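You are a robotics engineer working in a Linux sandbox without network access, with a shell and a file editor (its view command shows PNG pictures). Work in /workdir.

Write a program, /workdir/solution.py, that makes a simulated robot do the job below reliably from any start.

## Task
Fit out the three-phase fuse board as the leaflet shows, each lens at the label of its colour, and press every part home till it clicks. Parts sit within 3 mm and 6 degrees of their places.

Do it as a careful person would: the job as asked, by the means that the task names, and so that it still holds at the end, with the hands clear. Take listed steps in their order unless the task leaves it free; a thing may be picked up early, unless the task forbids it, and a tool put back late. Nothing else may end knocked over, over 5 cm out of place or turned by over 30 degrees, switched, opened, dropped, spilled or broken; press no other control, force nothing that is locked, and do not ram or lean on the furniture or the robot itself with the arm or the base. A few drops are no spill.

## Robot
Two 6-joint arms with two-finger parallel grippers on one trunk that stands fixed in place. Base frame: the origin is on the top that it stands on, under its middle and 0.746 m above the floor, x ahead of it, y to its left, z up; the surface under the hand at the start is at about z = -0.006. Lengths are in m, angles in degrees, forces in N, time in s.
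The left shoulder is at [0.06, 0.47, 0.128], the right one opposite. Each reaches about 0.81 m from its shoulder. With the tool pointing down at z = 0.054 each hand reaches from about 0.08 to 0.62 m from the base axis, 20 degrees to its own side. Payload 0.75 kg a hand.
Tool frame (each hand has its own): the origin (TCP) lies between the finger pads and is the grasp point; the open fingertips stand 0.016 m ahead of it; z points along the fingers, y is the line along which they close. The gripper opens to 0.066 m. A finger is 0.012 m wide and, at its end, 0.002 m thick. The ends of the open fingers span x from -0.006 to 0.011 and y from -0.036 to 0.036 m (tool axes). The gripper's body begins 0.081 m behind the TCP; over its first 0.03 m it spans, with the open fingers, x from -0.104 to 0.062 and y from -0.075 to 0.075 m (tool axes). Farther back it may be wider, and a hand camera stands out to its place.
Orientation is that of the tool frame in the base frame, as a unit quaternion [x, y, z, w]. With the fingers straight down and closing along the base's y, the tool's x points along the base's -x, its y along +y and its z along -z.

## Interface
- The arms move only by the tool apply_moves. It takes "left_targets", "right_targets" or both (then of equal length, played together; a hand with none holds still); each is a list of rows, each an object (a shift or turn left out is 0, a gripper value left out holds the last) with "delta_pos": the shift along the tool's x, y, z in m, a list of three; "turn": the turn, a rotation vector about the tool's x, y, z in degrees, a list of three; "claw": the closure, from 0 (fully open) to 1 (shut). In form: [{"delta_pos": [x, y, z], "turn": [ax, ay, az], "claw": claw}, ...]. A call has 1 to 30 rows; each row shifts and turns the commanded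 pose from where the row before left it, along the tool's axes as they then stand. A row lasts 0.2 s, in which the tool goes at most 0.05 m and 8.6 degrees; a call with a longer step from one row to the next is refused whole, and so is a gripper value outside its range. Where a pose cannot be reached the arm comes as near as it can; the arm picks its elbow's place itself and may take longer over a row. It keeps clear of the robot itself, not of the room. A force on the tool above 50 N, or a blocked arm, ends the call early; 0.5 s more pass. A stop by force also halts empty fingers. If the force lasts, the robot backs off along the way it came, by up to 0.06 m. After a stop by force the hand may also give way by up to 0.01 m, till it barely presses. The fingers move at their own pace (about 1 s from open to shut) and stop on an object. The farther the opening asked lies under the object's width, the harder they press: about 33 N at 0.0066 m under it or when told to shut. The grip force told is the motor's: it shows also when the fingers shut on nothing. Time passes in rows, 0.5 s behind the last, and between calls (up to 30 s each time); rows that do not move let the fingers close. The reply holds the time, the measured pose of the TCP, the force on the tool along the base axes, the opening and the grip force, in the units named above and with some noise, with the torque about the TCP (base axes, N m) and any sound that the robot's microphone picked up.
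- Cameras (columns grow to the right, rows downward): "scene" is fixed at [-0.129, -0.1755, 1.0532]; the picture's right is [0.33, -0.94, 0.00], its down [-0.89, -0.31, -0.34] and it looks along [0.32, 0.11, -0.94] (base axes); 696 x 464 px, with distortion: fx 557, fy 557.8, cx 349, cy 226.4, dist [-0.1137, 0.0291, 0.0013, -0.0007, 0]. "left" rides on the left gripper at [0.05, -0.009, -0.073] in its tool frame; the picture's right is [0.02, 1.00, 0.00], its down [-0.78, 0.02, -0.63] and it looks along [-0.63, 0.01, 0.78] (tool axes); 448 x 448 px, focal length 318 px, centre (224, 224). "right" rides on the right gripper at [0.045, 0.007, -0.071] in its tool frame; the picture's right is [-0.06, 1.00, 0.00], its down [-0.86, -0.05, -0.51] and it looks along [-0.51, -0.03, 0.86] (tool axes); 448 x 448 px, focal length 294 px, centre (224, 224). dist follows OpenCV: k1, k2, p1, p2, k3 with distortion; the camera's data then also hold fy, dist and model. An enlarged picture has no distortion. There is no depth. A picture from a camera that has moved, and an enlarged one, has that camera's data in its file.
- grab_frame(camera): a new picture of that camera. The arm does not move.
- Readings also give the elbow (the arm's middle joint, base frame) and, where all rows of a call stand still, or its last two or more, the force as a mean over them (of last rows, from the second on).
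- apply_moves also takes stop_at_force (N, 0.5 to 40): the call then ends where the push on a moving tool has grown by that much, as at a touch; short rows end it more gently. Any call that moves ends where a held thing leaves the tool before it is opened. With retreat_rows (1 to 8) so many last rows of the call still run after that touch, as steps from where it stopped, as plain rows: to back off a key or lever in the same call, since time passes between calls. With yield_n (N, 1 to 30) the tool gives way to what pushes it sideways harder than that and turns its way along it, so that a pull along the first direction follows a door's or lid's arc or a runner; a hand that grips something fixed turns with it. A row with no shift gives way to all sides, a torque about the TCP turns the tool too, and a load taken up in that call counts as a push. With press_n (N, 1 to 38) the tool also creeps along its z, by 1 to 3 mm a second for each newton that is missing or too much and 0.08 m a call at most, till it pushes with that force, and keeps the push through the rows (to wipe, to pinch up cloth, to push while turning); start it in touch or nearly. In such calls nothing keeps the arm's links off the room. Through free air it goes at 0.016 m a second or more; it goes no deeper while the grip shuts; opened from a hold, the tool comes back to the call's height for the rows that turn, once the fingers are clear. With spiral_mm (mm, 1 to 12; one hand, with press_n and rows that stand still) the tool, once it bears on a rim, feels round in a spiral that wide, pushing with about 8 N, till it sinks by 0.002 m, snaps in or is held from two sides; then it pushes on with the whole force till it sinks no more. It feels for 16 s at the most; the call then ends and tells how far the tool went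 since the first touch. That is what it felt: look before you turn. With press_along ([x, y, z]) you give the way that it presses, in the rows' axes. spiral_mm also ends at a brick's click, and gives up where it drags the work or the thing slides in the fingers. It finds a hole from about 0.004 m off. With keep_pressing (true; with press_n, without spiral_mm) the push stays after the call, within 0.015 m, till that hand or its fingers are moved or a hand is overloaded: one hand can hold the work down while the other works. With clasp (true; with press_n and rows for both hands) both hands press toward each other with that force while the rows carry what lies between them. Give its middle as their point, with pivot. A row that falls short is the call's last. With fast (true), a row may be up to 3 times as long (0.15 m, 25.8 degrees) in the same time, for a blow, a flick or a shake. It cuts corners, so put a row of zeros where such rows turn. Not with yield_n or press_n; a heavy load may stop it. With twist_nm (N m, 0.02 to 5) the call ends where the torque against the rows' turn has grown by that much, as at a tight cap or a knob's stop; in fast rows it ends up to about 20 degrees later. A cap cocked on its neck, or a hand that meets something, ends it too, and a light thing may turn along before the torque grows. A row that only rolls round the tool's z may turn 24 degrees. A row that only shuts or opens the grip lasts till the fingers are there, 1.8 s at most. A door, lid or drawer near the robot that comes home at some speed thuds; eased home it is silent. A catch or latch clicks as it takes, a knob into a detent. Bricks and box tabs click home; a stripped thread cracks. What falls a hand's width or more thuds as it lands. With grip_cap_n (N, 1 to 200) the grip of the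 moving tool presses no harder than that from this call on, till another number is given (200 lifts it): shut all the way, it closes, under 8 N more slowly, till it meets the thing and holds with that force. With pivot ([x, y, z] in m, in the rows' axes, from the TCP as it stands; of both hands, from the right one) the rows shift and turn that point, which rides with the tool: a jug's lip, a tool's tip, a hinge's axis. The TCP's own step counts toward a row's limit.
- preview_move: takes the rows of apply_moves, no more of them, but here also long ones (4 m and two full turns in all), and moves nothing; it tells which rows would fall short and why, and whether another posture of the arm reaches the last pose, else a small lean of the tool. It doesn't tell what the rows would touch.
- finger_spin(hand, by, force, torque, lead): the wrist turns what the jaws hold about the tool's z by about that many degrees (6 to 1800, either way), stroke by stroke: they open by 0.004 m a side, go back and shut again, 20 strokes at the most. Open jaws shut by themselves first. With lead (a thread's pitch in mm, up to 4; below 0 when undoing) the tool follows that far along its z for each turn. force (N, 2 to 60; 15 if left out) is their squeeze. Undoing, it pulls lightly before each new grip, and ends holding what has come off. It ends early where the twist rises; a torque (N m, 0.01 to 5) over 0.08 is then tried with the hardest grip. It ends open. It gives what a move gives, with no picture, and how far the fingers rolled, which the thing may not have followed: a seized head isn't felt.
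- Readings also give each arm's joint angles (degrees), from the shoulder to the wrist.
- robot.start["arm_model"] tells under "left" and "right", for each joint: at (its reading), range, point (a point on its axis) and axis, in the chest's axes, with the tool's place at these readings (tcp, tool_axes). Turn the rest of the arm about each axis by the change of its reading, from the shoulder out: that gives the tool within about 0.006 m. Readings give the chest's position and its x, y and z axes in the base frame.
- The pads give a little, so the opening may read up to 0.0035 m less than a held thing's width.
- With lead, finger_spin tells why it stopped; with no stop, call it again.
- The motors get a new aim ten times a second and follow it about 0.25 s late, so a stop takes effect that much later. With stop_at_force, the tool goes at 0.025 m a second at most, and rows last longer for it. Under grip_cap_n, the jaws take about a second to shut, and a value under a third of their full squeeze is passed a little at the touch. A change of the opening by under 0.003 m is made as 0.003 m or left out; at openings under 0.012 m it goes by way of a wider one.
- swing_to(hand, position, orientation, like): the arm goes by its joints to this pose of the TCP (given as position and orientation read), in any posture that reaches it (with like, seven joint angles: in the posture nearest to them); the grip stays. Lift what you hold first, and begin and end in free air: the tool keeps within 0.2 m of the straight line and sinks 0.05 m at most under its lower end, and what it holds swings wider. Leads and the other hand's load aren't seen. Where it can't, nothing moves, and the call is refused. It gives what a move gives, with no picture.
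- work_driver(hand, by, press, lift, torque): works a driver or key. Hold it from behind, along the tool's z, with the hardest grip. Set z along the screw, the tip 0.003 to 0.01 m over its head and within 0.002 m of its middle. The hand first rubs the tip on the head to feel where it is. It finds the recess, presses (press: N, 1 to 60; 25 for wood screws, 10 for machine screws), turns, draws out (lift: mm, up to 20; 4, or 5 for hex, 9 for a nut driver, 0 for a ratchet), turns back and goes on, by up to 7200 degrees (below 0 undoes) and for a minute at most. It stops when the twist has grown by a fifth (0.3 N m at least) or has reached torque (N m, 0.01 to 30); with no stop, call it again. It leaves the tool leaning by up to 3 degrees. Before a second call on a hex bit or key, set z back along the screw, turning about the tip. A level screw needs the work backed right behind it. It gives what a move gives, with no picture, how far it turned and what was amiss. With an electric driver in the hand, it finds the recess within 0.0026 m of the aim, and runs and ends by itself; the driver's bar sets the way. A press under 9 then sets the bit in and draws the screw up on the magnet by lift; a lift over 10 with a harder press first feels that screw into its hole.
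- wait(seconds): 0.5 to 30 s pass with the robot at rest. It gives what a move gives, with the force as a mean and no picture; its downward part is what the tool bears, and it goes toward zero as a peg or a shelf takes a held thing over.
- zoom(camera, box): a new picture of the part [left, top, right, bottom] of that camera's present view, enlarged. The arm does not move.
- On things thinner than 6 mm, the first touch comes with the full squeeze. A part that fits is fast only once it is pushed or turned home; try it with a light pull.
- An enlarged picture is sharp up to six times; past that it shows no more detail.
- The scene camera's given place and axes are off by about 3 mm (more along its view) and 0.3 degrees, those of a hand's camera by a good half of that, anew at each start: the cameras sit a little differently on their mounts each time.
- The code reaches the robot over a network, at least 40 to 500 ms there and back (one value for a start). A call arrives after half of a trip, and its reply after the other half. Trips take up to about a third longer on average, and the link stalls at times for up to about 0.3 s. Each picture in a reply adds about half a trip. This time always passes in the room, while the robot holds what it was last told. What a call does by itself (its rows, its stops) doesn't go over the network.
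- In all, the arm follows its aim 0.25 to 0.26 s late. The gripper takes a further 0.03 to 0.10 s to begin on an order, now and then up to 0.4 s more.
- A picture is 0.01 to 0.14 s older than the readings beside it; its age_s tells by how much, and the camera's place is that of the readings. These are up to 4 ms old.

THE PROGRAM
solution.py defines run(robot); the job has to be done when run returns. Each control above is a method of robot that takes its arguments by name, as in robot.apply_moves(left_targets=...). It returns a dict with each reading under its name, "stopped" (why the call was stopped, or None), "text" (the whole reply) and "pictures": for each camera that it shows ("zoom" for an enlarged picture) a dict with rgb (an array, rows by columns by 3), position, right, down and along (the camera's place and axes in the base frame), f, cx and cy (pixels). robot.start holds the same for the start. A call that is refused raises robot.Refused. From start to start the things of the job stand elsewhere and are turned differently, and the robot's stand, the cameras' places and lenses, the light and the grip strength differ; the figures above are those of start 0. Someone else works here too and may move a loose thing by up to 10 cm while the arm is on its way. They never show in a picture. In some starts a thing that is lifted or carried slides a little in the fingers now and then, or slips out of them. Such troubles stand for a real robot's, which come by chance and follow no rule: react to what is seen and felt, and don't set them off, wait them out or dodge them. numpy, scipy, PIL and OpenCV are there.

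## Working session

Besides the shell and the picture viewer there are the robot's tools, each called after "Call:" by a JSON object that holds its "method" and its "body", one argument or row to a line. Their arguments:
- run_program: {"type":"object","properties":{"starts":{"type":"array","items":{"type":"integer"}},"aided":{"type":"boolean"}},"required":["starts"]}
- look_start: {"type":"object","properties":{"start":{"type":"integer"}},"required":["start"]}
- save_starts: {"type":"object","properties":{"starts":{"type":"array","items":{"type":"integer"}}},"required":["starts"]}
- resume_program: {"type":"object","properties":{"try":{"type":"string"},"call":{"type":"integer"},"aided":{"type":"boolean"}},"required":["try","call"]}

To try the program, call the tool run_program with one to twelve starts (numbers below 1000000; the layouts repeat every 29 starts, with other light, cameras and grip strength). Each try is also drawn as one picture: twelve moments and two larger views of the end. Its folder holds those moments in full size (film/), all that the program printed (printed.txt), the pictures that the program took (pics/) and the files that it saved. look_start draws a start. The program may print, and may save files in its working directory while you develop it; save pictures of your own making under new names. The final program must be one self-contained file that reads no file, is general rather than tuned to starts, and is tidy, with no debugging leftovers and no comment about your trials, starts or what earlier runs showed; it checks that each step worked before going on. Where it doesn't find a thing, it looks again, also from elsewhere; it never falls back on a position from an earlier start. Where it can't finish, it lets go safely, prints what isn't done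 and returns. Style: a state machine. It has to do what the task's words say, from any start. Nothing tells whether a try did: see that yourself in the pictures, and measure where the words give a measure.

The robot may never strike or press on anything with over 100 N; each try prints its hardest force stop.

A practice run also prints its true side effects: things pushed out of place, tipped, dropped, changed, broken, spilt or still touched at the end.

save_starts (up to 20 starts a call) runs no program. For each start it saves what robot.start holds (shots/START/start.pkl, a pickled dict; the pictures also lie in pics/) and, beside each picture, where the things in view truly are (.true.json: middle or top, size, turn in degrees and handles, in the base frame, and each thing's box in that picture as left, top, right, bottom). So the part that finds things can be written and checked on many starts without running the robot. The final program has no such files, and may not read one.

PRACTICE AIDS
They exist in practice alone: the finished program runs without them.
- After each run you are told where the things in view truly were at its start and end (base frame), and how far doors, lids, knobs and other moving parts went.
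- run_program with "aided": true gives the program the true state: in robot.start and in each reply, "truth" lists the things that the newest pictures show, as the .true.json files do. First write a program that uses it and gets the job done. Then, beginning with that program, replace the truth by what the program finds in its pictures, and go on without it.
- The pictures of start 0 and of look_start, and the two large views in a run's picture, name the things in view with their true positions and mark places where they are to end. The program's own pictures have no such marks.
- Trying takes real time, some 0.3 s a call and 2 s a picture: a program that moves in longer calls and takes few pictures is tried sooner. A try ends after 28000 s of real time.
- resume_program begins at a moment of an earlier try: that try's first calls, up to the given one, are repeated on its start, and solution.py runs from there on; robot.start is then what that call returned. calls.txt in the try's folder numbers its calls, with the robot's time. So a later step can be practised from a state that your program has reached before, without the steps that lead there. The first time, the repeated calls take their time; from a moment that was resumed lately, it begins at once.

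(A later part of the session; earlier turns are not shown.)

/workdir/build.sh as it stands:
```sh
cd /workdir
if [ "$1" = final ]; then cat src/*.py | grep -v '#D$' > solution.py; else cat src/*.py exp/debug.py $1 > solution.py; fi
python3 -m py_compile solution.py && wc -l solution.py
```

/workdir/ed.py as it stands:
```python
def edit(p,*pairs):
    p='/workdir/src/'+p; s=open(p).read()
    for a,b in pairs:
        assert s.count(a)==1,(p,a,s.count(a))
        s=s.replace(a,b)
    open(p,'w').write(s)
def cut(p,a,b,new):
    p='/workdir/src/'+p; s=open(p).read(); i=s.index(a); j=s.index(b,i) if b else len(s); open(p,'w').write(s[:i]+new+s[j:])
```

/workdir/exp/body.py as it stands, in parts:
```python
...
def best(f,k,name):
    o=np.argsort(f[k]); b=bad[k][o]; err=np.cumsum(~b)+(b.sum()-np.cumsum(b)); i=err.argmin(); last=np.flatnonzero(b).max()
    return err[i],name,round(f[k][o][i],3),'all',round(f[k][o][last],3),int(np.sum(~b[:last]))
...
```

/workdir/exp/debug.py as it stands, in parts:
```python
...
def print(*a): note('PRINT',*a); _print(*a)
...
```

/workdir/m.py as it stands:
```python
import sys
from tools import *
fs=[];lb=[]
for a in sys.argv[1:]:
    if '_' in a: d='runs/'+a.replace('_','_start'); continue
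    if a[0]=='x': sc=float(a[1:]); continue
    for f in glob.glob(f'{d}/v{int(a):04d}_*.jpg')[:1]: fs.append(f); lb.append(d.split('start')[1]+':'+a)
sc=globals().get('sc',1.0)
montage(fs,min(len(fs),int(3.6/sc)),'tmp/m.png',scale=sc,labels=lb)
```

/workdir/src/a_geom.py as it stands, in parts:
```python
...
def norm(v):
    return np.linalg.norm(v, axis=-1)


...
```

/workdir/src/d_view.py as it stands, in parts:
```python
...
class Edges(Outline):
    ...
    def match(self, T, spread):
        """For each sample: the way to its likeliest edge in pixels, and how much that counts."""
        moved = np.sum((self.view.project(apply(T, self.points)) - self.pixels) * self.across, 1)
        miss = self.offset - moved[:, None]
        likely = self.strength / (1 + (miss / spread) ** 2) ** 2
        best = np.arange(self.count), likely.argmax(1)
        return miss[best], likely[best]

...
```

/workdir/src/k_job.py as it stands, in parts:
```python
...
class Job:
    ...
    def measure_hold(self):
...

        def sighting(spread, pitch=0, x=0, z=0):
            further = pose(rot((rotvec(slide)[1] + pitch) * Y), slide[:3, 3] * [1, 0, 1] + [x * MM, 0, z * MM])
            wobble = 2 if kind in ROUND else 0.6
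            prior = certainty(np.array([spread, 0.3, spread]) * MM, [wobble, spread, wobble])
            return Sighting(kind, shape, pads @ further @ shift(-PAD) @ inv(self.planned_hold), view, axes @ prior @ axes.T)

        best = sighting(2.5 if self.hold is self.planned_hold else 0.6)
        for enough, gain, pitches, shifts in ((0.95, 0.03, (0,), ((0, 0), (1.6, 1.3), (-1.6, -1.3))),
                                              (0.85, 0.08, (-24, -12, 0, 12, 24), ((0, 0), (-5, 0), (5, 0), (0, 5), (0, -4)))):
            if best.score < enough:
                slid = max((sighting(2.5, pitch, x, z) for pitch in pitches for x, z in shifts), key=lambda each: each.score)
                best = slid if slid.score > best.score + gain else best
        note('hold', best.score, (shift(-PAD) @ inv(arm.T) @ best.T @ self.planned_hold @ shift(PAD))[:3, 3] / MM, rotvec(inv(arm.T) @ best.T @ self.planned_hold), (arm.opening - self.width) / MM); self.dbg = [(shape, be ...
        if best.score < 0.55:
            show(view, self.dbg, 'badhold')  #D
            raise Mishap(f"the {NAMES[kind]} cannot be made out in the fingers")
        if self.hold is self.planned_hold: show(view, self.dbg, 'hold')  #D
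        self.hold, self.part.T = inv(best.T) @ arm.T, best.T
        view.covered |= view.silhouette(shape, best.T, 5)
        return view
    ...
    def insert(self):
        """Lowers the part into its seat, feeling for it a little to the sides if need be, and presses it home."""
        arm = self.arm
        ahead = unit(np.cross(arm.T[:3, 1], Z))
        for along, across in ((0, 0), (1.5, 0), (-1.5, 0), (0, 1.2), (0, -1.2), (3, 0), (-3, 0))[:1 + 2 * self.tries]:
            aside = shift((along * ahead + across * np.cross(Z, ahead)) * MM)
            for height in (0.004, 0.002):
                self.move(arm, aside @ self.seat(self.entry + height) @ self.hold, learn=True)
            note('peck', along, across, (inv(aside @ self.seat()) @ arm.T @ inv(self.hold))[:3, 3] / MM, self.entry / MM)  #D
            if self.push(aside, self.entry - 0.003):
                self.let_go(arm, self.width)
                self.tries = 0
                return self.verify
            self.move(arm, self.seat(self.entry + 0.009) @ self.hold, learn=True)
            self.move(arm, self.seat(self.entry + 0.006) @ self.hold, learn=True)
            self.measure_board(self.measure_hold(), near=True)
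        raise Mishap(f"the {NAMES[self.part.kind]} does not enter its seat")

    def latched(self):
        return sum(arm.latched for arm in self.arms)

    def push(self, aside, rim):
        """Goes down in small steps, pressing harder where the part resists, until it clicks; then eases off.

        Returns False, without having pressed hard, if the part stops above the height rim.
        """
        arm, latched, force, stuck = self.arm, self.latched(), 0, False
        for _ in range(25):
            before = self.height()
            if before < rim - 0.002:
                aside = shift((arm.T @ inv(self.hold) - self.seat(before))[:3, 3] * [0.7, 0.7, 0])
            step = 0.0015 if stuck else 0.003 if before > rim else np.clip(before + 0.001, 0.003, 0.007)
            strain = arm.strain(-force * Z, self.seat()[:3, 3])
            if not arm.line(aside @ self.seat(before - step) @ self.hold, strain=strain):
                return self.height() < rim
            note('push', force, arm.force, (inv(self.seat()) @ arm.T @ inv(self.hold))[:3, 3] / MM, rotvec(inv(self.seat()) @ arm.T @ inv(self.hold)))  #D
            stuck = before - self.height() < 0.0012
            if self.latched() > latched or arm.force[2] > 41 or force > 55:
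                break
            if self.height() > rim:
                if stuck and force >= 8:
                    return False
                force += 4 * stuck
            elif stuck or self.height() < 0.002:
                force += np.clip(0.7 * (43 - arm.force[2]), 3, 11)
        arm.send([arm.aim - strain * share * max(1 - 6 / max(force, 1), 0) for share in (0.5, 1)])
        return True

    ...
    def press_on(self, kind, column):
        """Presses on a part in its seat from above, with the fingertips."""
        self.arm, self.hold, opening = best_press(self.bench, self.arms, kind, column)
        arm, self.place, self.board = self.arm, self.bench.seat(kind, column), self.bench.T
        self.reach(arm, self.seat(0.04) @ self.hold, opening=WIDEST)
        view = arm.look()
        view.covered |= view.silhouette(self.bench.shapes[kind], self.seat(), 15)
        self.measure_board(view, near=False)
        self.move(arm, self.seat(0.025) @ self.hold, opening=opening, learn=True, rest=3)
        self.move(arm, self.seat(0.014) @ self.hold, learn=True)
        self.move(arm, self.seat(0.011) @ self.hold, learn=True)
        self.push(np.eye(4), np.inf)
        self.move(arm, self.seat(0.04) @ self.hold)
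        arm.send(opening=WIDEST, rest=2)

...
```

```bash
cd /workdir && cat src/i_bench.py src/c_models.py && cat lg.sh exp/debug.py
```

```text
# ---------------------------------------------------------------- the table as it is known

class Bench:
    """The board with what is fitted to it, the things round it and the loose parts.

    doubt tells for each of some places on the table how likely an unknown part lies there.
    """

    PLACES = np.array(list(itertools.product(np.arange(0.0, 0.67, 0.02), np.arange(-0.68, 0.69, 0.02), [0.01])))

    def __init__(self, arms, calibration):
        self.calibration = calibration
        self.stand = stand_shape([arm.kin.shoulder for arm in arms])
        self.leaflet = {side: shift([0.145, 0.3 * side, 0]) for side in SIDES}
        self.fitted, self.parts, self.oddities = [], [], []
        self.rebuild()
        beyond_mat = np.abs(apply(inv(self.T), self.PLACES)[:, :2]) - np.array([0.135, 0.38]) * self.scale
        self.doubt = np.exp(-(norm(np.maximum(beyond_mat, 0)) / 0.1) ** 2) + 0.03

    def rebuild(self):
        """Makes the shapes and heights anew after the calibration or the board has changed."""
        self.T, self.scale = self.calibration.board, self.calibration.scale
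        self.table = self.T @ shift(TABLE_LEVEL * self.scale * MM * Z)
        self.shapes, self.kit = part_shapes(self.scale), kit_shape(self.scale)
        self.board = board_shape(self.scale, self.fitted)
        level = self.table[2, 3]
        self.cards = [(leaflet_shape(side, margin=6), self.table @ corner) for side, corner in self.leaflet.items()]
        self.things = [(self.kit, self.T), (self.board, self.T), (self.stand, shift(level * Z)),
                       (WALLS, self.table)] + self.cards
        self.fixed = Terrain(level, self.things)

    def grounds(self, view):
        """Masks of the board, the racks, the mat, the robot's stand and the table in a picture."""
        board, warmth = view.silhouette(self.board, self.T), tints(view.rgb) @ [1, -1, 0]
        racks = view.silhouette(self.kit, self.T, only=WOOD) > board | view.covered
        racks &= warmth > max(0.25, np.median(np.r_[warmth[racks], 0]))
        layers = [board, racks, view.silhouette(self.kit, self.T),
                  view.silhouette(self.stand, shift(self.table[2, 3] * Z)), view.silhouette(TABLE, self.table, -12)]
        hidden = np.maximum.accumulate([np.max([view.silhouette(*card) for card in self.cards], 0)] + layers)
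        return [(layer > before).astype(np.uint8) for layer, before in zip(layers, hidden)]

    def find_leaflet(self, view, side):
        """Finds the corner of the leaflet on that side: the table's colour ends there."""
        mat, _, table = self.grounds(view)[2:]
        everywhere = view.silhouette(TABLE, self.table) > view.silhouette(self.kit, self.T, 8) | view.covered
        votes = (strangeness(view, [mat, table], view.size[0]) - 0.5) * everywhere
        end = leaflet_shape(side)
        corner = self.leaflet[side]
        for steps in ([shift(y * side * Y) for y in np.arange(-0.2, 0.02, 0.005)],
                      [shift(x * X) for x in np.arange(-0.02, 0.05, 0.004)],
                      [pose(rot(a * Z), y * Y) for a in range(-6, 7, 2) for y in np.arange(-0.021, 0.022, 0.003)]):
            corner = max((corner @ step for step in steps), key=lambda T: np.sum(votes * view.silhouette(end, self.table @ T)))
        self.leaflet[side] = corner
        self.rebuild()

    def seat(self, kind, column):
        """A part's place in the board's frame."""
        return shift(seat_place(kind, column) * self.scale * MM)

    def middle(self, part):
        return apply(part.T, self.shapes[part.kind].middle)

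    def clutter(self, but=None):
        return [(self.shapes[part.kind], part.T) for part in self.parts if part is not but]

    def suspect(self, place, spread, weight):
        """Notes that a part may lie about there."""
        self.doubt = self.doubt + weight * np.exp(-(norm(self.PLACES[:, :2] - place[:2]) / spread) ** 2)

    def forget(self, part):
        """Strikes a part from the list, so that it is looked for again round its last place."""
        self.parts.remove(part)
        self.suspect(self.middle(part), 0.1, 2)

    def likeliest(self, sides):
        """The place from which a look promises most, for parts that were laid out on these sides of the board."""
        open_ground = self.fixed.height(self.PLACES) < self.T[2, 3] + 0.06
        across = apply(inv(self.T), self.PLACES)[:, 1]
        doubt = self.doubt * open_ground * np.where(np.any([across * side > -0.05 for side in sides], 0), 1, 0.2)
        distances = norm(self.PLACES[::3, None] - self.PLACES)
        return self.PLACES[::3][np.argmax(np.exp(-(distances / 0.13) ** 2) @ doubt * open_ground[::3])]

    def recognise(self, view, place):
        """The part that best explains what a picture shows at a place, or None."""
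        spot, around = view.project(place), self.fixed.height(place + circle(0.014, 0, n=24), 4)
        found = []
        for kind, shape in self.shapes.items():
            for T in guesses(kind, shape, view, spot, np.percentile(around, 25)):
                sighting = Sighting(kind, shape, T, view, certainty([0.01, 0.01, 0.006], 3 if kind in ROUND else 8))
                propped = np.abs(angle(sighting.T[:3, 2], Z) - LEVEL_RESTS[kind]).min()
                sighting.evidence -= min(propped / 20, 1) * (5 if np.ptp(around) > 0.005 else 20)
                found.append(sighting)
        best = max(found, key=lambda each: each.evidence, default=None)
        if best: note('recognise', best.kind, angle(best.T[:3, 2], Z), best.score, best.evidence, best.share, place); show(view, [(self.shapes[best.kind], best.T)], 'zoom')  #D
        if best is None or best.score < 0.66 or best.evidence < 30 or best.share < 0.7:
            return None
        hull, ray = apply(best.T, self.shapes[best.kind].hull), view.rays(spot)
        rise = np.clip(0, self.fixed.depth(hull, -6), self.fixed.depth(hull, 6) + 0.004)
        best.T = shift(ray * rise / ray[2]) @ best.T
        return best

    def add(self, part):
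        """Takes a sighting into the list, in place of an older one of the same part."""
        def same(other):
            distance = norm(self.middle(other) - self.middle(part))
            return distance < 0.012 or other.kind == part.kind and distance < 0.02

        self.parts = [other for other in self.parts if not same(other)] + [part]

    def scan(self, view, focus):
        """Brings the loose parts round focus up to date from a picture, and from enlargements of what stands out in it."""
        size = view.magnification(focus)
        view.strange = strangeness(view, self.grounds(view), 10)
        view.strange[np.max([view.silhouette(*card, 3) for card in self.cards], 0) > 0] = 0
        everywhere = np.moveaxis(np.mgrid[:view.size[1], :view.size[0]][::-1], 0, -1)
        unexplained = view.strange * (norm(view.on_level(everywhere, focus[2]) - focus) < 0.22)
        unexplained[view.silhouette(print_shape(self.scale), self.T, 3 * size) > 0] = 0
        for kind, column in self.fitted:
            unexplained[view.silhouette(self.shapes[kind], self.T @ self.seat(kind, column), 6 * size) > 0] = 0
        for part in list(self.parts):
            mask = view.silhouette(self.shapes[part.kind], part.T)
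            near = norm(self.middle(part) - focus) < 0.15
            if near and mask.sum() > 500 * size ** 2 and not (mask & view.covered).any() and view.strange[mask > 0].mean() < 0.25:
                note('gone', part.kind, self.middle(part), view.strange[mask > 0].mean())  #D
                self.forget(part)
            else:
                unexplained[grown(mask, 6 * size) > 0] = 0
        show(view, self.clutter() + [(self.kit, self.T)], 'scan', unexplained)  #D
        in_view = view.free(view.project(self.PLACES), grown(view.covered, 25 * size))
        nearness = np.exp(-(norm(self.PLACES - focus) / 0.22) ** 6)
        self.doubt = self.doubt * (1 - nearness * np.where(in_view, 0.93, 0.3))
        for _ in range(14):
            blurred = cv2.GaussianBlur(unexplained, (0, 0), 6 * size)
            v, u = np.unravel_index(blurred.argmax(), blurred.shape)
            if blurred[v, u] < 0.55:
                break
            ray = view.on_level([u, v], self.table[2, 3] + np.arange(0.12, 0.009, -0.002)[:, None])
            place = ray[np.argmax(ray[:, 2] < self.fixed.height(ray) + 0.014)]
            half = min(0.06 / MM * view.magnification(place), 150)
            middle = np.clip([u, v], half + 1, view.size - half - 2)
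            close = view.arm.look([*(middle - half), *(middle + half)])
            close.strange = sample(view.strange, view.project(view.T[:3, 3] + close.rays(everywhere)))
            part = self.recognise(close, place)
            cv2.circle(unexplained, (int(u), int(v)), int((10 if part else 22) * size), 0, -1)
            if part:
                self.add(part)
                unexplained[view.silhouette(self.shapes[part.kind], part.T, 5 * size) > 0] = 0
            else:
                self.oddities.append(place)
                self.suspect(place, 0.03, 8 * 0.35 ** np.sum(norm(np.array(self.oddities) - place) < 0.04))


# ---------------------------------------------------------------- the kit (mm, at scale 1)
# The board's frame lies in the middle of its top, x toward the labels. A part's frame lies in
# the face that it is seated on, with the board's axes once it is fitted.

COLUMNS = (72, 0, -72)
FUSE_ROW, LAMP_ROW, LABEL_ROW = -28, 52, 80.5
MAT_LEVEL, TABLE_LEVEL = -42, -54
SIDES = (-1, 1)
DOME = [(16.45 * np.cos(a), 13 + 12 * np.sin(a)) for a in np.radians([0, 15, 30, 45, 60, 75, 88])]
SOLIDS = {
    "base": [(block(78, 36, 0, 24, radius=4, bevel=1.5), WHITE)]
    + [(lathe([(2.9, -9), (2.9, 0)], x=26 * k, n=12), BRASS) for k in SIDES],
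    "lamp": [(lathe([(10.9, -24), (10.9, 0)]), BLACK), (lathe([(18.85, 0), (18.85, 7.8), (17.8, 9)]), BLACK),
             (lathe([(11.95, 9), (11.95, 15.8), (11, 17)]), STEEL), (lathe([(5.7, 17), (5.3, 19), (3.4, 21)], n=16), STEEL)],
    "carrier": [(block(60, 30, 0, 10, radius=4, bevel=1.5), WHITE), (block(50, 18, 10, 26, radius=5.5, bevel=2.3), WHITE)]
    + [(block(14, 4, -13, 0, x=20 * k), BRASS) for k in SIDES],
    "lens": [(lathe([(16.45, 0)] + DOME), GLASS)]}
MARKS = {
    "base": [(oblong(14.8, 4.8, 24, x=20 * k), HOLE, 1) for k in SIDES]
    + [(circle(3, 24, x=33 * k, n=14), BRASS, 1) for k in SIDES],
    "lamp": [(circle(18.85, 7.8), BLACK, 1), (circle(17.8, 9), BLACK, 1), (circle(11.95, 15.8), STEEL, 1), (circle(11, 17), BLACK, 1)],
    "carrier": [], "lens": [(circle(12, 0), GLASS, -1)]}
SEATS = {"base": (FUSE_ROW, 0, 0), "lamp": (LAMP_ROW, 0, 0), "carrier": (FUSE_ROW, 0, 24), "lens": (LAMP_ROW, 0, 9)}
ENTRY = {"base": 9, "lamp": 24, "carrier": 13, "lens": 8}  # the height over its seat at which a part enters it


def seat_place(kind, column):
    return np.array(SEATS[kind]) + COLUMNS[column] * Y


def part_shapes(scale):
    return {kind: Shape(SOLIDS[kind], MARKS[kind], scale) for kind in SOLIDS}


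def showing(kind, place=0):
    """The solids and marks of a part that still show once it is fitted."""
    return ([(points + place, material) for points, material in SOLIDS[kind] if points[:, 2].min() >= 0],
            [(outline + place, material, side) for outline, material, side in MARKS[kind] if side > 0])


def board_shape(scale, fitted=()):
    """The board with the parts that are fitted, each given as (kind, column)."""
    solids = [(block(176, 236, MAT_LEVEL, -6, radius=4), WOOD), (block(180, 240, -6, 0, radius=6), BROWN)]
    marks = []
    for y in COLUMNS:
        marks += [(circle(11.3, 0, LAMP_ROW, y), HOLE, 1), (oblong(11, 40, 0, LABEL_ROW, y), LABEL, 1)]
        marks += [(circle(3.3, 0, FUSE_ROW + 26 * k, y, n=12), HOLE, 1) for k in SIDES]
    for kind, column in fitted:
        more_solids, more_marks = showing(kind, seat_place(kind, column))
        solids, marks = solids + more_solids, marks + more_marks
    return Shape(solids, marks, scale, spacing=2.5)


def print_shape(scale):
    """The labels and the lamps' holes on the board."""
    return Shape([(block(11, 40, -1, 0, LABEL_ROW, y), LABEL) for y in COLUMNS]
                 + [(lathe([(11.3, -1), (11.3, 0)], LAMP_ROW, y), HOLE) for y in COLUMNS], [], scale, spacing=20)


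def kit_shape(scale):
    """The mat with its racks and the blocks round the board."""
    solids = [(block(270, 760, TABLE_LEVEL, MAT_LEVEL, radius=8), GREEN)]
    for y, k in itertools.product((196, 264, 332), SIDES):
        solids += [(block(64, 5, MAT_LEVEL, MAT_LEVEL + 11, 52, y + 8.5 * k), WOOD),
                   (block(48, 5, MAT_LEVEL, MAT_LEVEL + 15, -62, y + 7.5 * k), WOOD)]
    solids += [(block(6, 196, MAT_LEVEL, MAT_LEVEL + 26, 52 + 15 * k, -260), WOOD) for k in SIDES]
    return Shape(solids + [(block(200, 260, MAT_LEVEL, MAT_LEVEL + 14), WOOD)], [], scale, spacing=5)


def leaflet_shape(side, height=290, margin=0):
    """One end of the leaflet's stand, from its front corner on."""
    ends = sorted([side * margin, -side * 260])
    return Shape([(frustum((0, -margin, 0.73 * height, *ends), (height, 0.73 * height - margin - 1, 0.73 * height, *ends)),
                   WHITE)], spacing=100)


def stand_shape(shoulders):
    """The arms' feet and the camera mast between them, from the table up."""
    solids = [(lathe([(58, 0), (58, 30)]), BLACK), (lathe([(25, 0), (25, 300)]), BLACK)]
    for x, y, _ in np.array(shoulders) / MM:
        solids += [(block(330, 220, 0, 12, x - 60, y), BLACK), (lathe([(95, 0), (90, 25)], x, y), BLACK),
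                   (lathe([(62, 0), (55, 170)], x, y), BLACK)]
    return Shape(solids, spacing=100)


TABLE = Shape([(block(780, 1380, -1, 0, -10), WOOD)], spacing=100)
WALLS = Shape([(block(200, 1800, 0, 900, 490), WHITE)] + [(block(1200, 200, 0, 900, 0, 830 * k), WHITE) for k in SIDES],
              spacing=100)


# ---------------------------------------------------------------- the gripper (mm, tool frame)

FINGER = (frustum((17, -2, 7.5, 0, 1.5), (-35, -22, 19, 5.4, 24)),
          frustum((-35, -22, 19, 5.4, 24), (-43, -25, 26.5, 6.5, 26), (-50, -26, 28, 7, 27), (-56, -24, 25, 7, 27)))


def finger_solids(opening):
    return [(points + [0, opening / MM / 2, 0]) * [1, k, 1] for points in FINGER for k in SIDES]


def finger_shape(opening):
    return Shape([(points, BLACK) for points in finger_solids(opening)], spacing=2.5)
#!/bin/bash
# compact view of a run's log: lg.sh 014_16
grep -nE "^  (choose|PRINT|verify|meet|search|gone|peck [^0]|peck 0 [^0]|END|\[.*(pop|thud|stop|reach|left the|short))" runs/${1/_/_start}/log.txt | sed -E 's/ +/ /g; s/\(the readings.*//; s/apply_moves //; s/(verify \w+ \w+ [0-9.]+).*/\1/; s/(peck [-0-9.]+ [-0-9.]+).*/\1/' | cut -c1-130


import pickle, time
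np.set_printoptions(precision=2,suppress=True,linewidth=200)
KIND={'porcelain fuse base':'base','panel lamp body':'lamp','porcelain fuse carrier':'carrier','lamp lens':'lens'}
NP=[0]; LOG=open('log.txt','w'); SPY=[None]
def fmt(x):
    if isinstance(x,(float,np.floating)): return f'{x:.2f}'.rstrip('0').rstrip('.') if abs(x)<10 else f'{x:.1f}'
    if isinstance(x,np.ndarray):
        if x.ndim==0: return fmt(float(x))
        m=np.abs(x).max(); return '['+' '.join(f'{v:.{3 if m<0.7 and len(x)==3 and x[0]>0.05 and abs(x[2])<0.3 and False else 2 if m<1 else 1 if m<50 else 0}f}' for v in x.ravel())+']'
    if isinstance(x,tuple): return '('+' '.join(map(fmt,x))+')'
    return str(x)
def note(*a):
    s=SPY[0]; LOG.write((f'{s.n} t{s.clock:.0f} ' if a[0]=='STATE' else '  ')+' '.join(map(fmt,a))+'\n'); LOG.flush()
_print=print
def print(*a): note('PRINT',*a); _print(*a)
def desc(G):
    c=apply(G,PAD)/MM; ax='xyz'[np.abs(G[:3,1]).argmax()]
    return f"{ax}({c[0]:.0f},{c[2]:.0f})p{angle(G[:3,2],-Z):.0f}"
def show(view,items,tag='',extra=None):
    im=np.ascontiguousarray(np.clip(view.rgb,0,255).astype(np.uint8)[...,::-1])
    if extra is not None: im[...,1]=np.maximum(im[...,1],(extra*255).astype(np.uint8))
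    for shape,T in items:
        idx,_=shape.outline(apply(inv(T),view.T[:3,3]))
        W=apply(T,shape.point[idx]); W=W[(W-view.T[:3,3])@view.T[:3,2]>0.01]
        for u,v in view.project(W):
            if abs(u)<5000 and abs(v)<5000: cv2.circle(im,(int(u*8),int(v*8)),5,(255,0,255),-1,cv2.LINE_AA,3)
    cv2.imwrite(f'v{SPY[0].n:04d}_{tag}.jpg',im)
    SPY[0].views.append(dict(n=SPY[0].n,pic=SPY[0].pics,tag=tag,T=view.T,items=[T for _,T in items],tool=view.arm.T,opening=view.arm.opening,cal=SPY[0].job.bench.calibration.state,fitted=list(SPY[0].job.bench.fitted),leaflet=dict(SPY[0].job.bench.leaflet)))
def compare(job):
    s=SPY[0]
    for p in job.bench.parts:
        m=job.bench.middle(p); t=min([t for t in s.seen if t['name'] in KIND],key=lambda t:norm(m-t['centre']),default=None)
        note('part',p.kind,p.colour,m/MM,angle(p.T[:3,2],Z),p.score,*((KIND[t['name']],t['tilt'],(m-t['centre'])/MM) if t else ()))
_init=Job.__init__
def _init2(self,robot): robot.job=self; self.dbg=[]; _init(self,robot)
Job.__init__=_init2
class Spy:
    def __init__(s,r): s.r=r; s.start=r.start; s.Refused=r.Refused; s.n=0; s.pics=0; s.seen=list(r.start.get('truth') or []); s.log=[]; s.views=[]; s.clock=0; SPY[0]=s; s.t0=time.time()
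    def close(s):
        pickle.dump(dict(log=s.log,views=s.views,start=s.start),open('log.pkl','wb')); note('END',s.clock,'cpu',time.process_time(),'real',time.time()-s.t0,'pics',s.pics); _print(' '*3000)
    def __getattr__(s,name):
        def call(**kw):
            s.n+=1; r=getattr(s.r,name)(**kw); s.clock=r.get('clock',s.clock); s.pics+=bool(r.get('pictures'))
            s.seen=list(r.get('truth') or [])+s.seen[:400] if r.get('pictures') else s.seen
            s.log.append((name,kw,{k:v for k,v in r.items() if k!='pictures'}))
            x=[l for l in r['text'].split('\n') if not l.startswith(('left_','right_','chest','clock','left joints','right joints','taken','stops so far')) and 'times; it has' not in l]
            if x and not r.get('pictures'): note('[',s.n,name,str(x)[:260])
            return r
        return call
```

```bash
cd /workdir && for s in 5 11 13; do echo "== $s"; grep -n -B6 -A3 -E "stopped|force on the tool|above 50|N on" runs/015_start$s/log.txt | grep -E "push|stop|STATE|verify" | cut -c1-200 | head -24; done
```

```text
== 5
139-138 t205 STATE approach
141-141 t214 STATE grasp
145:  [ 146 apply_moves ['stopped in row 6 (left hand): the held thing left the tool; the commanded pose is now the measured one']
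146:  PRINT grasp: the left arm was stopped
147-146 t222 STATE recover
148-150 t228 STATE choose
233-  push 0 [0.9 3.3 3.1] [0.4 0.2 10.1] [-0.06 0.20 -0.17]
234-  push 0 [0.0 1.8 5.2] [-0.4 0.1 3.6] [0.05 0.08 -0.19]
235-  push 0 [3.5 6.8 11.1] [-1.1 -0.4 2.5] [-0.27 0.33 -0.06]
236-  push 11.0 [-2.6 -5.8 13.2] [-0.9 -0.5 2.3] [-0.86 -0.78 -0.45]
237-  push 22.0 [10.4 11.0 25.4] [0.42 -0.56 -0.16] [-1.2 -1.7 -0.8]
238-  push 33.0 [15.2 17.4 26.9] [1.1 -0.3 -1.2] [-1.8 -2.1 -1.1]
239:  [ 230 apply_moves ['stopped in row 1 (right hand): the force on the tool passed its limit at 50 N (the readings are from after the stop); the commanded pose is now the measured one']
240-232 t344 STATE verify
242-  verify lamp False 0.92 [-0.7 0.2 2.4]
534-  push 8 [-0.2 -2.3 5.2] [-0.2 -2.6 8.9] [-0.76 -0.46 0.13]
535-  push 8 [5.3 5.0 13.2] [-0.2 -2.4 6.1] [-0.84 -0.37 0.13]
536-  push 8 [-0.5 -4.5 17.4] [-0.2 -2.5 5.6] [-0.91 -0.29 0.14]
537-  push 19.0 [-2.1 -11.8 20.2] [-0.4 -2.9 4.8] [-1.0 -1.0 -0.4]
538-  push 30.0 [7.2 2.5 30.5] [-0.0 -3.7 3.8] [-2.2 -1.7 -0.9]
539-  push 38.8 [-2.4 -17.0 34.2] [-0.3 -4.4 1.6] [-2.3 -1.9 -1.3]
540:  [ 536 apply_moves ['stopped in row 1 (right hand): the force on the tool passed its limit at 54 N (the readings are from after the stop); the commanded pose is now the measured one']
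541-538 t756 STATE verify
543-  verify carrier False 0.55 [0.4 -1.2 0.7]
== 11
200-  push 0 [1.1 2.3 4.2] [-0.2 0.4 10.2] [0.26 -0.08 -0.30]
201-  push 0 [-6.6 -9.9 1.0] [-0.9 -0.0 2.1] [0.03 0.04 -0.23]
202-  push 0 [4.0 5.4 7.3] [-0.3 0.4 2.2] [0.15 0.03 -0.11]
203-  push 11.0 [2.2 1.9 17.5] [-0.2 0.5 2.1] [0.26 -0.09 -0.11]
204-  push 22.0 [-7.5 -10.3 20.5] [-0.3 0.4 2.0] [0.39 0.25 -0.11]
205-  push 33.0 [-1.9 -5.5 31.9] [-0.55 0.15 0.88] [0.39 0.36 -0.23]
206:  [ 201 apply_moves ['stopped in row 1 (right hand): the force on the tool passed its limit at 50 N (the readings are from after the stop); the commanded pose is now the measured one']
207-203 t312 STATE verify
209-  verify lamp False 0.8 [0.0 -0.0 2.1]
468-  push 0 [12.9 15.1 1.8] [0.7 -0.4 8.6] [0.21 -0.38 -0.17]
469-  push 4 [-7.9 -11.1 4.0] [0.0 -0.7 8.9] [0.22 -0.15 -0.06]
470-  push 8 [-3.0 -4.7 5.8] [-1.1 0.4 2.6] [-0.23 0.21 0.16]
471-  push 8 [8.6 11.8 6.6] [-1.3 0.2 2.5] [0.32 -0.27 0.01]
472-  push 19.0 [-3.1 -3.3 21.0] [-1.1 0.4 1.7] [0.22 0.08 -0.09]
473-  push 30.0 [6.5 6.8 33.7] [-1.2 -0.0 -0.6] [0.35 0.41 -0.21]
474:  [ 456 apply_moves ['stopped in row 1 (right hand): the force on the tool passed its limit at 50 N (the readings are from after the stop); the commanded pose is now the measured one']
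476-458 t671 STATE verify
== 13
322-  push 0 [0.1 -1.9 6.5] [-0.0 -1.6 9.8] [-0.28 0.05 0.09]
323-  push 4 [-4.7 -11.2 2.7] [-0.1 -1.4 6.5] [-0.52 -0.02 -0.08]
324-  push 4 [5.6 11.4 6.2] [-0.3 -1.5 6.5] [0.29 -0.52 -0.02]
325-  push 15.0 [-5.0 -3.6 13.9] [-0.2 -1.5 6.2] [-0.45 -0.44 0.05]
326-  push 26.0 [5.9 23.4 21.8] [-0.6 -1.2 5.3] [-0.7 -1.3 0.0]
327-  push 37.0 [-1.1 10.2 28.8] [-1.0 -1.5 1.3] [-1.4 -2.0 0.4]
328:  [ 311 apply_moves ['heard: pop', 'stopped in row 1 (right hand): the force on the tool passed its limit at 50 N (the readings are from after the stop); the commanded pose is now the measured one
330-313 t545 STATE verify
```

```bash
cd /workdir && sed -n 80,100p runs/015_start2/log.txt | cut -c1-170; echo; sed -n 96,116p runs/015_start5/log.txt | cut -c1-170
```

```text
  push 0 [0.3 2.0 3.9] [0.0 1.0 9.6] [0.15 0.02 0.04]
  push 0 [-1.3 -1.1 4.5] [-0.1 0.7 8.9] [0.15 0.02 -0.07]
  push 4 [-1.1 -1.2 8.2] [-0.3 0.8 8.9] [0.15 0.02 -0.07]
  push 8 [1.5 3.2 15.7] [-0.2 0.7 8.8] [0.15 0.02 -0.07]
  hold 0.97 [-0.21 -0.02 -0.21] [-0.20 -0.27 0.15] -0.82
  board 0.94 928.5 [0.8 -0.6 -1.6] [-0.02 0.24 -0.24]
  peck 1.5 0 [0.7 0.1 9.8] 8.38
  push 0 [2.8 3.4 10.4] [1.9 -0.0 8.9] [0.13 0.15 0.14]
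  push 4 [0.3 -2.5 8.5] [2.0 -0.1 8.9] [0.03 -0.21 -0.10]
  push 8 [2.0 5.7 15.2] [2.1 -0.0 8.8] [0.15 -0.32 0.02]
  hold 0.96 [-0.19 -0.02 -0.25] [-0.16 -0.15 0.16] -0.82
  board 0.92 795.0 [0.6 -0.8 -1.5] [-0.01 0.21 -0.08]
  peck -1.5 0 [-0.7 0.1 10.1] 8.38
  push 0 [-3.1 -3.5 6.3] [-1.8 0.6 9.1] [0.11 -0.05 0.08]
  push 4 [-1.3 -0.2 8.5] [-1.8 0.6 9.0] [0.11 -0.05 0.08]
  push 8 [-1.2 -0.1 12.5] [-1.8 0.6 9.0] [0.11 -0.05 0.08]
  hold 0.96 [-0.18 -0.01 -0.29] [-0.16 -0.15 0.17] -0.82
  board 0.92 908.8 [0.8 -0.6 -1.4] [-0.01 0.21 -0.19]
  PRINT insert: the fuse base does not enter its seat
103 t173 STATE recover
105 t177 STATE route

  push 4 [3.3 5.2 6.5] [-0.1 1.1 8.9] [0.21 -0.03 0.04]
  push 8 [1.5 2.6 12.9] [-0.1 1.1 8.8] [0.33 -0.04 0.04]
  hold 0.96 [1.2 -0.1 -2.1] [-0.4 3.0 0.2] -0.23
  board 1 543.3 [0.72 0.07 -0.58] [-0.10 0.09 -0.10]
  peck 1.5 0 [1.1 -0.5 10.7] 8.68
  push 0 [0.2 -1.3 4.7] [1.8 -0.4 9.1] [-0.04 -0.02 -0.18]
  push 0 [-0.8 0.1 6.7] [1.8 -0.3 9.1] [-0.03 0.10 -0.06]
  push 4 [1.1 1.0 7.6] [1.8 -0.2 9.0] [0.07 -0.14 -0.06]
  push 8 [-1.3 -1.6 10.8] [1.9 -0.2 9.0] [0.07 -0.14 -0.06]
  hold 0.96 [1.2 -0.1 -2.1] [-0.4 3.2 0.2] -0.23
  board 0.98 540.4 [0.75 0.22 -0.57] [-0.06 0.15 -0.12]
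  peck -1.5 0 [0.2 0.2 10.5] 8.68
  push 0 [1.1 1.7 7.2] [-2.2 -0.6 9.2] [0.11 -0.00 -0.03]
  push 0 [-5.8 -6.6 3.8] [-2.2 -0.6 9.2] [0.11 -0.00 -0.03]
  push 4 [-4.4 -5.7 6.7] [-2.2 -0.5 9.2] [0.11 -0.00 -0.03]
  push 8 [-6.0 -7.2 11.1] [-2.1 -0.5 9.2] [0.01 0.12 -0.04]
  hold 0.96 [1.2 -0.1 -2.1] [-0.3 3.2 0.1] -0.23
  board 0.97 539.4 [1.1 0.1 -0.8] [-0.06 0.18 -0.11]
  PRINT insert: the fuse base does not enter its seat
118 t181 STATE recover
120 t184 STATE route
```

```bash
cd /workdir && cat > exp/s_push.py <<'EOF'
import re,glob,sys,collections
import numpy as np
rows=[]
for f in sorted(sum([glob.glob(f'runs/{r}_start*/log.txt') for r in sys.argv[1:]],[])):
    state=kind=None; seq=[]; snap=False; stop=False
    for l in open(f):
        m=re.match(r'\d+ t\d+ STATE (\w+)',l)
        if m:
            if state in('insert','press') and seq: rows.append((f.split('/')[1],state,kind,snap,stop,seq))
            state=m.group(1); seq=[]; snap=stop=False
        elif l.startswith('  choose'): kind=l.split()[1]
        elif l.startswith('  peck'): seq=[]
        elif l.startswith('  push'):
            v=[float(x) for x in re.findall(r'-?\d+\.?\d*',l)]; seq.append(v)
        elif 'snap' in l: snap=True
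        if 'passed its limit' in l: stop=True
for st in('insert','press'):
  for k in('base','lamp','carrier','lens'):
    r=[x for x in rows if x[1]==st and x[2]==k]
    if not r: continue
    ok=[x for x in r if x[3]]
    print(st,k,len(r),'snap',len(ok),'stops',sum(x[4] for x in r),'ff',sorted(int(x[5][-1][0]) for x in ok),'nosnap',sorted(int(x[5][-1][0]) for x in r if not x[3]))
EOF
python3 exp/s_push.py 014 015
```

```text
insert base 56 snap 54 stops 0 ff [11, 11, 11, 11, 11, 11, 11, 11, 11, 11, 11, 11, 11, 11, 11, 11, 11, 11, 11, 15, 15, 15, 15, 15, 15, 15, 15, 22, 22, 22, 22, 22, 22, 22, 22, 22, 22, 22, 22, 22, 22, 22, 22, 22, 22, 22, 22, 22, 22, 26, 30, 30, 30, 33] nosnap [8, 8]
insert lamp 54 snap 44 stops 4 ff [0, 0, 4, 4, 4, 11, 11, 11, 11, 11, 11, 11, 11, 11, 11, 11, 15, 15, 15, 15, 15, 19, 22, 22, 22, 22, 22, 22, 22, 22, 26, 26, 26, 33, 33, 33, 33, 33, 33, 33, 33, 37, 41, 44] nosnap [33, 33, 35, 36, 38, 39, 40, 42, 43, 43]
insert carrier 53 snap 50 stops 2 ff [4, 4, 4, 4, 4, 8, 8, 8, 8, 8, 8, 8, 11, 11, 11, 11, 11, 15, 15, 15, 15, 19, 19, 19, 19, 19, 22, 22, 22, 22, 22, 22, 22, 26, 26, 26, 26, 26, 26, 30, 30, 30, 30, 30, 30, 30, 33, 36, 37, 46] nosnap [8, 8, 38]
insert lens 47 snap 42 stops 4 ff [11, 11, 11, 11, 11, 11, 11, 11, 19, 22, 22, 22, 22, 22, 22, 22, 22, 22, 22, 22, 22, 22, 22, 22, 22, 26, 26, 30, 30, 30, 32, 33, 33, 33, 33, 33, 33, 33, 33, 37, 37, 37] nosnap [8, 15, 26, 33, 36]
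press lamp 10 snap 10 stops 0 ff [11, 11, 11, 33, 33, 33, 33, 33, 33, 33] nosnap []
press carrier 2 snap 2 stops 0 ff [11, 22] nosnap []
press lens 5 snap 5 stops 0 ff [33, 33, 33, 33, 33] nosnap []
```

```bash
cd /workdir && python3 m.py 015_1 258 260 264 268 272 277 && grep -n -A32 "^25[0-9] t.*STATE route" runs/015_start1/log.txt | cut -c1-150 | head -40
```

```text
279:257 t408 STATE route
280-  hold 0.89 [-1.7 0.1 0.4] [-0.17 -0.38 0.18] -0.9
281-  route 6.05 10.3 53.3
282-258 t408 STATE align
283-  hover left [-59 31 63 8 103 27] lean 20.7
284-  hold 0.92 [-1.4 0.1 -0.1] [-0.05 -0.36 0.28] -0.9
285-  board 0.92 3299.3 [-0.52 0.38 -0.96] [-0.16 0.69 -0.00]
286-  hold 0.8 [-5.0 -0.1 2.7] [-0.1 22.4 0.2] -0.9
287-  board 0.92 2784.7 [-0.29 0.45 -0.91] [-0.02 0.55 0.04]
288-  miss 8.54 kin [-0.5 -1.1 19.0] seen [-0.5 3.4 17.3] [22.4 0.3 -0.1]
289-  hold 0.89 [-1.5 0.1 0.2] [-0.12 -0.55 0.11] -0.9
290-  board 0.92 3541.1 [-0.78 0.34 -0.78] [-0.04 0.55 -0.04]
291-  miss 5.54 kin [0.0 2.5 16.7] seen [0.5 -0.4 20.7] [-22.2 0.0 0.0]
292-  hold 0.84 [-4.9 -0.1 2.7] [-0.2 18.8 0.1] -0.9
293-  board 0.91 2819.8 [-0.24 0.28 -0.97] [-0.00 0.49 0.04]
294-  miss 7.74 kin [0.6 -0.7 21.0] seen [-0.1 3.3 18.9] [19.1 -0.2 -0.2]
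295-  PRINT align: the fuse carrier does not come over its seat
296-272 t425 STATE recover
297-274 t428 STATE route
298-  hold 0.7 [-1.4 -0.1 -2.1] [-0.1 21.4 0.2] -0.9
299-  route 4.01 11.5 53.8
300-275 t428 STATE align
301-  hover left [-55 18 82 -1 80 -150] lean 1.11
302-  hold 0.87 [-1.4 0.1 0.0] [-0.07 -0.45 0.20] -0.9
303-  board 0.9 2519.1 [-0.2 1.1 -0.4] [-0.31 0.34 0.10]
304-  hold 0.87 [-4.6 -0.0 2.1] [-0.2 17.0 0.3] -0.9
305-  board 0.89 2841.4 [-0.5 0.8 -1.0] [-0.04 0.23 0.03]
306-  miss 7.01 kin [0.3 0.6 17.5] seen [-0.1 2.9 14.2] [17.5 -0.3 -0.2]
307-  hold 0.83 [-2.4 0.1 0.3] [-0.1 2.3 0.2] -0.9
308-  board 0.87 2622.7 [-0.5 1.2 -0.8] [-0.02 0.24 -0.02]
309-  miss 3.74 kin [-1.0 1.5 21.4] seen [-0.6 -0.3 23.9] [-14.2 0.1 0.4]
310-  hold 0.8 [-4.4 -0.0 1.6] [-0.2 27.8 0.1] -0.9
311-  board 0.89 2678.6 [-0.47 0.82 -0.99] [-0.04 0.19 0.00]
```

View /workdir/tmp/m.png

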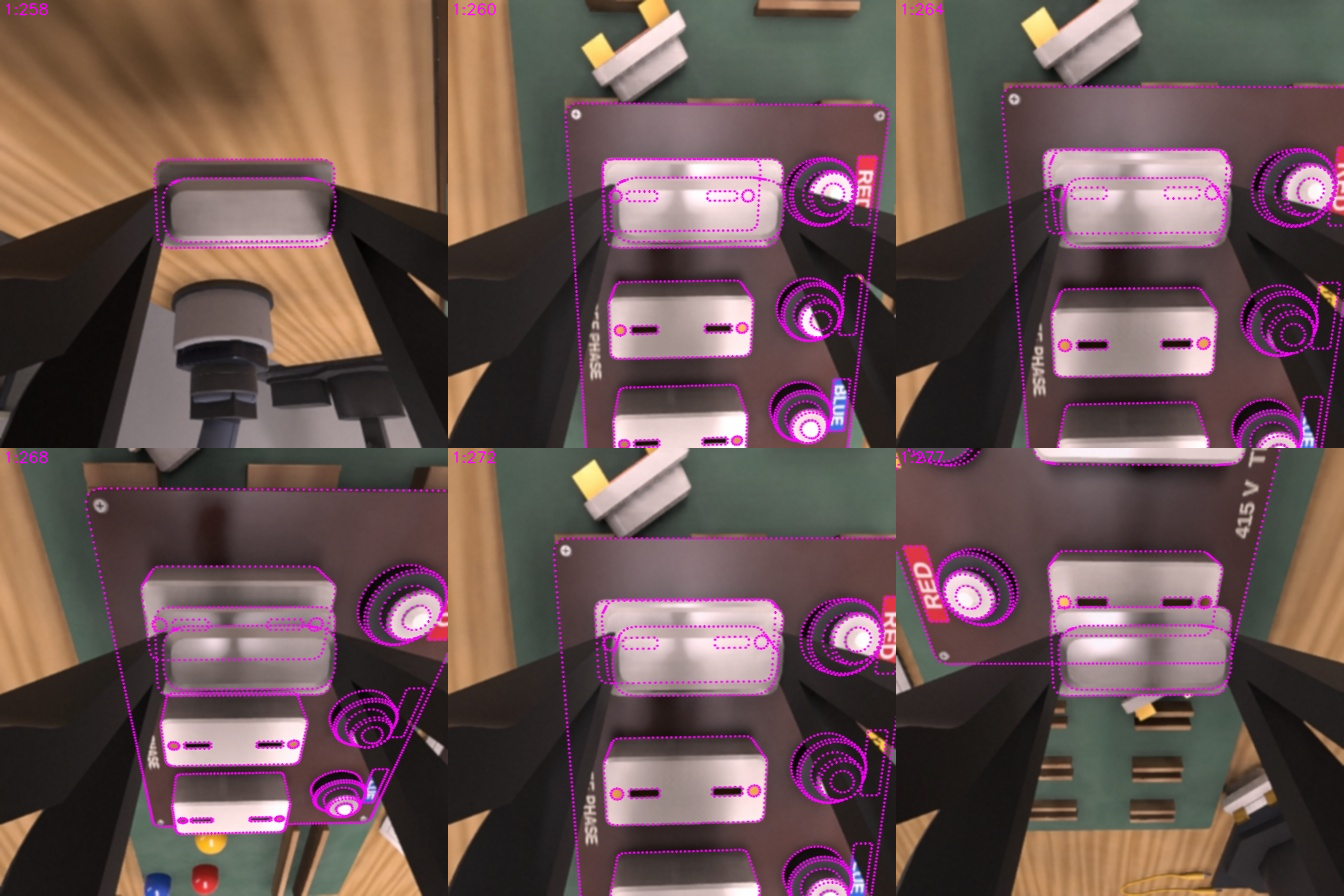

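```bash
cd /workdir && cat > tmp/e1.py <<'EOF'
from ed import *
edit('k_job.py',
('''((0.95, 0.03, (0,), ((0, 0), (1.6, 1.3), (-1.6, -1.3))),
                                              (0.85, 0.08, (-24''','''((0.95, 0, (0,), ((0, 0), (1.6, 1.3), (-1.6, -1.3))),
                                              (0.85, 0.55, (-24'''),
('best = slid if slid.score > best.score + gain else best','best = slid if slid.score > best.score + max(0.03, gain * (1 - best.score)) else best'),
('if self.push(aside, self.entry - 0.003):','if self.push(aside, self.entry - 0.003, 33):'),
('def push(self, aside, rim):','def push(self, aside, rim, hardest):'),
('if self.latched() > latched or arm.force[2] > 41 or force > 55:','if self.latched() > latched or norm(arm.force) > 43 or force >= hardest:'),
('force += np.clip(0.7 * (43 - arm.force[2]), 3, 11)','force = min(force + np.clip(0.5 * (45 - norm(arm.force)), 2, 11), hardest)'),
('self.push(np.eye(4), np.inf)','self.push(np.eye(4), np.inf, 55)'),
('until it clicks; then eases off.','until it clicks or the force is the hardest.'),
)
EOF
PYTHONPATH=. python3 tmp/e1.py && bash build.sh
```

```text
1941 solution.py
```

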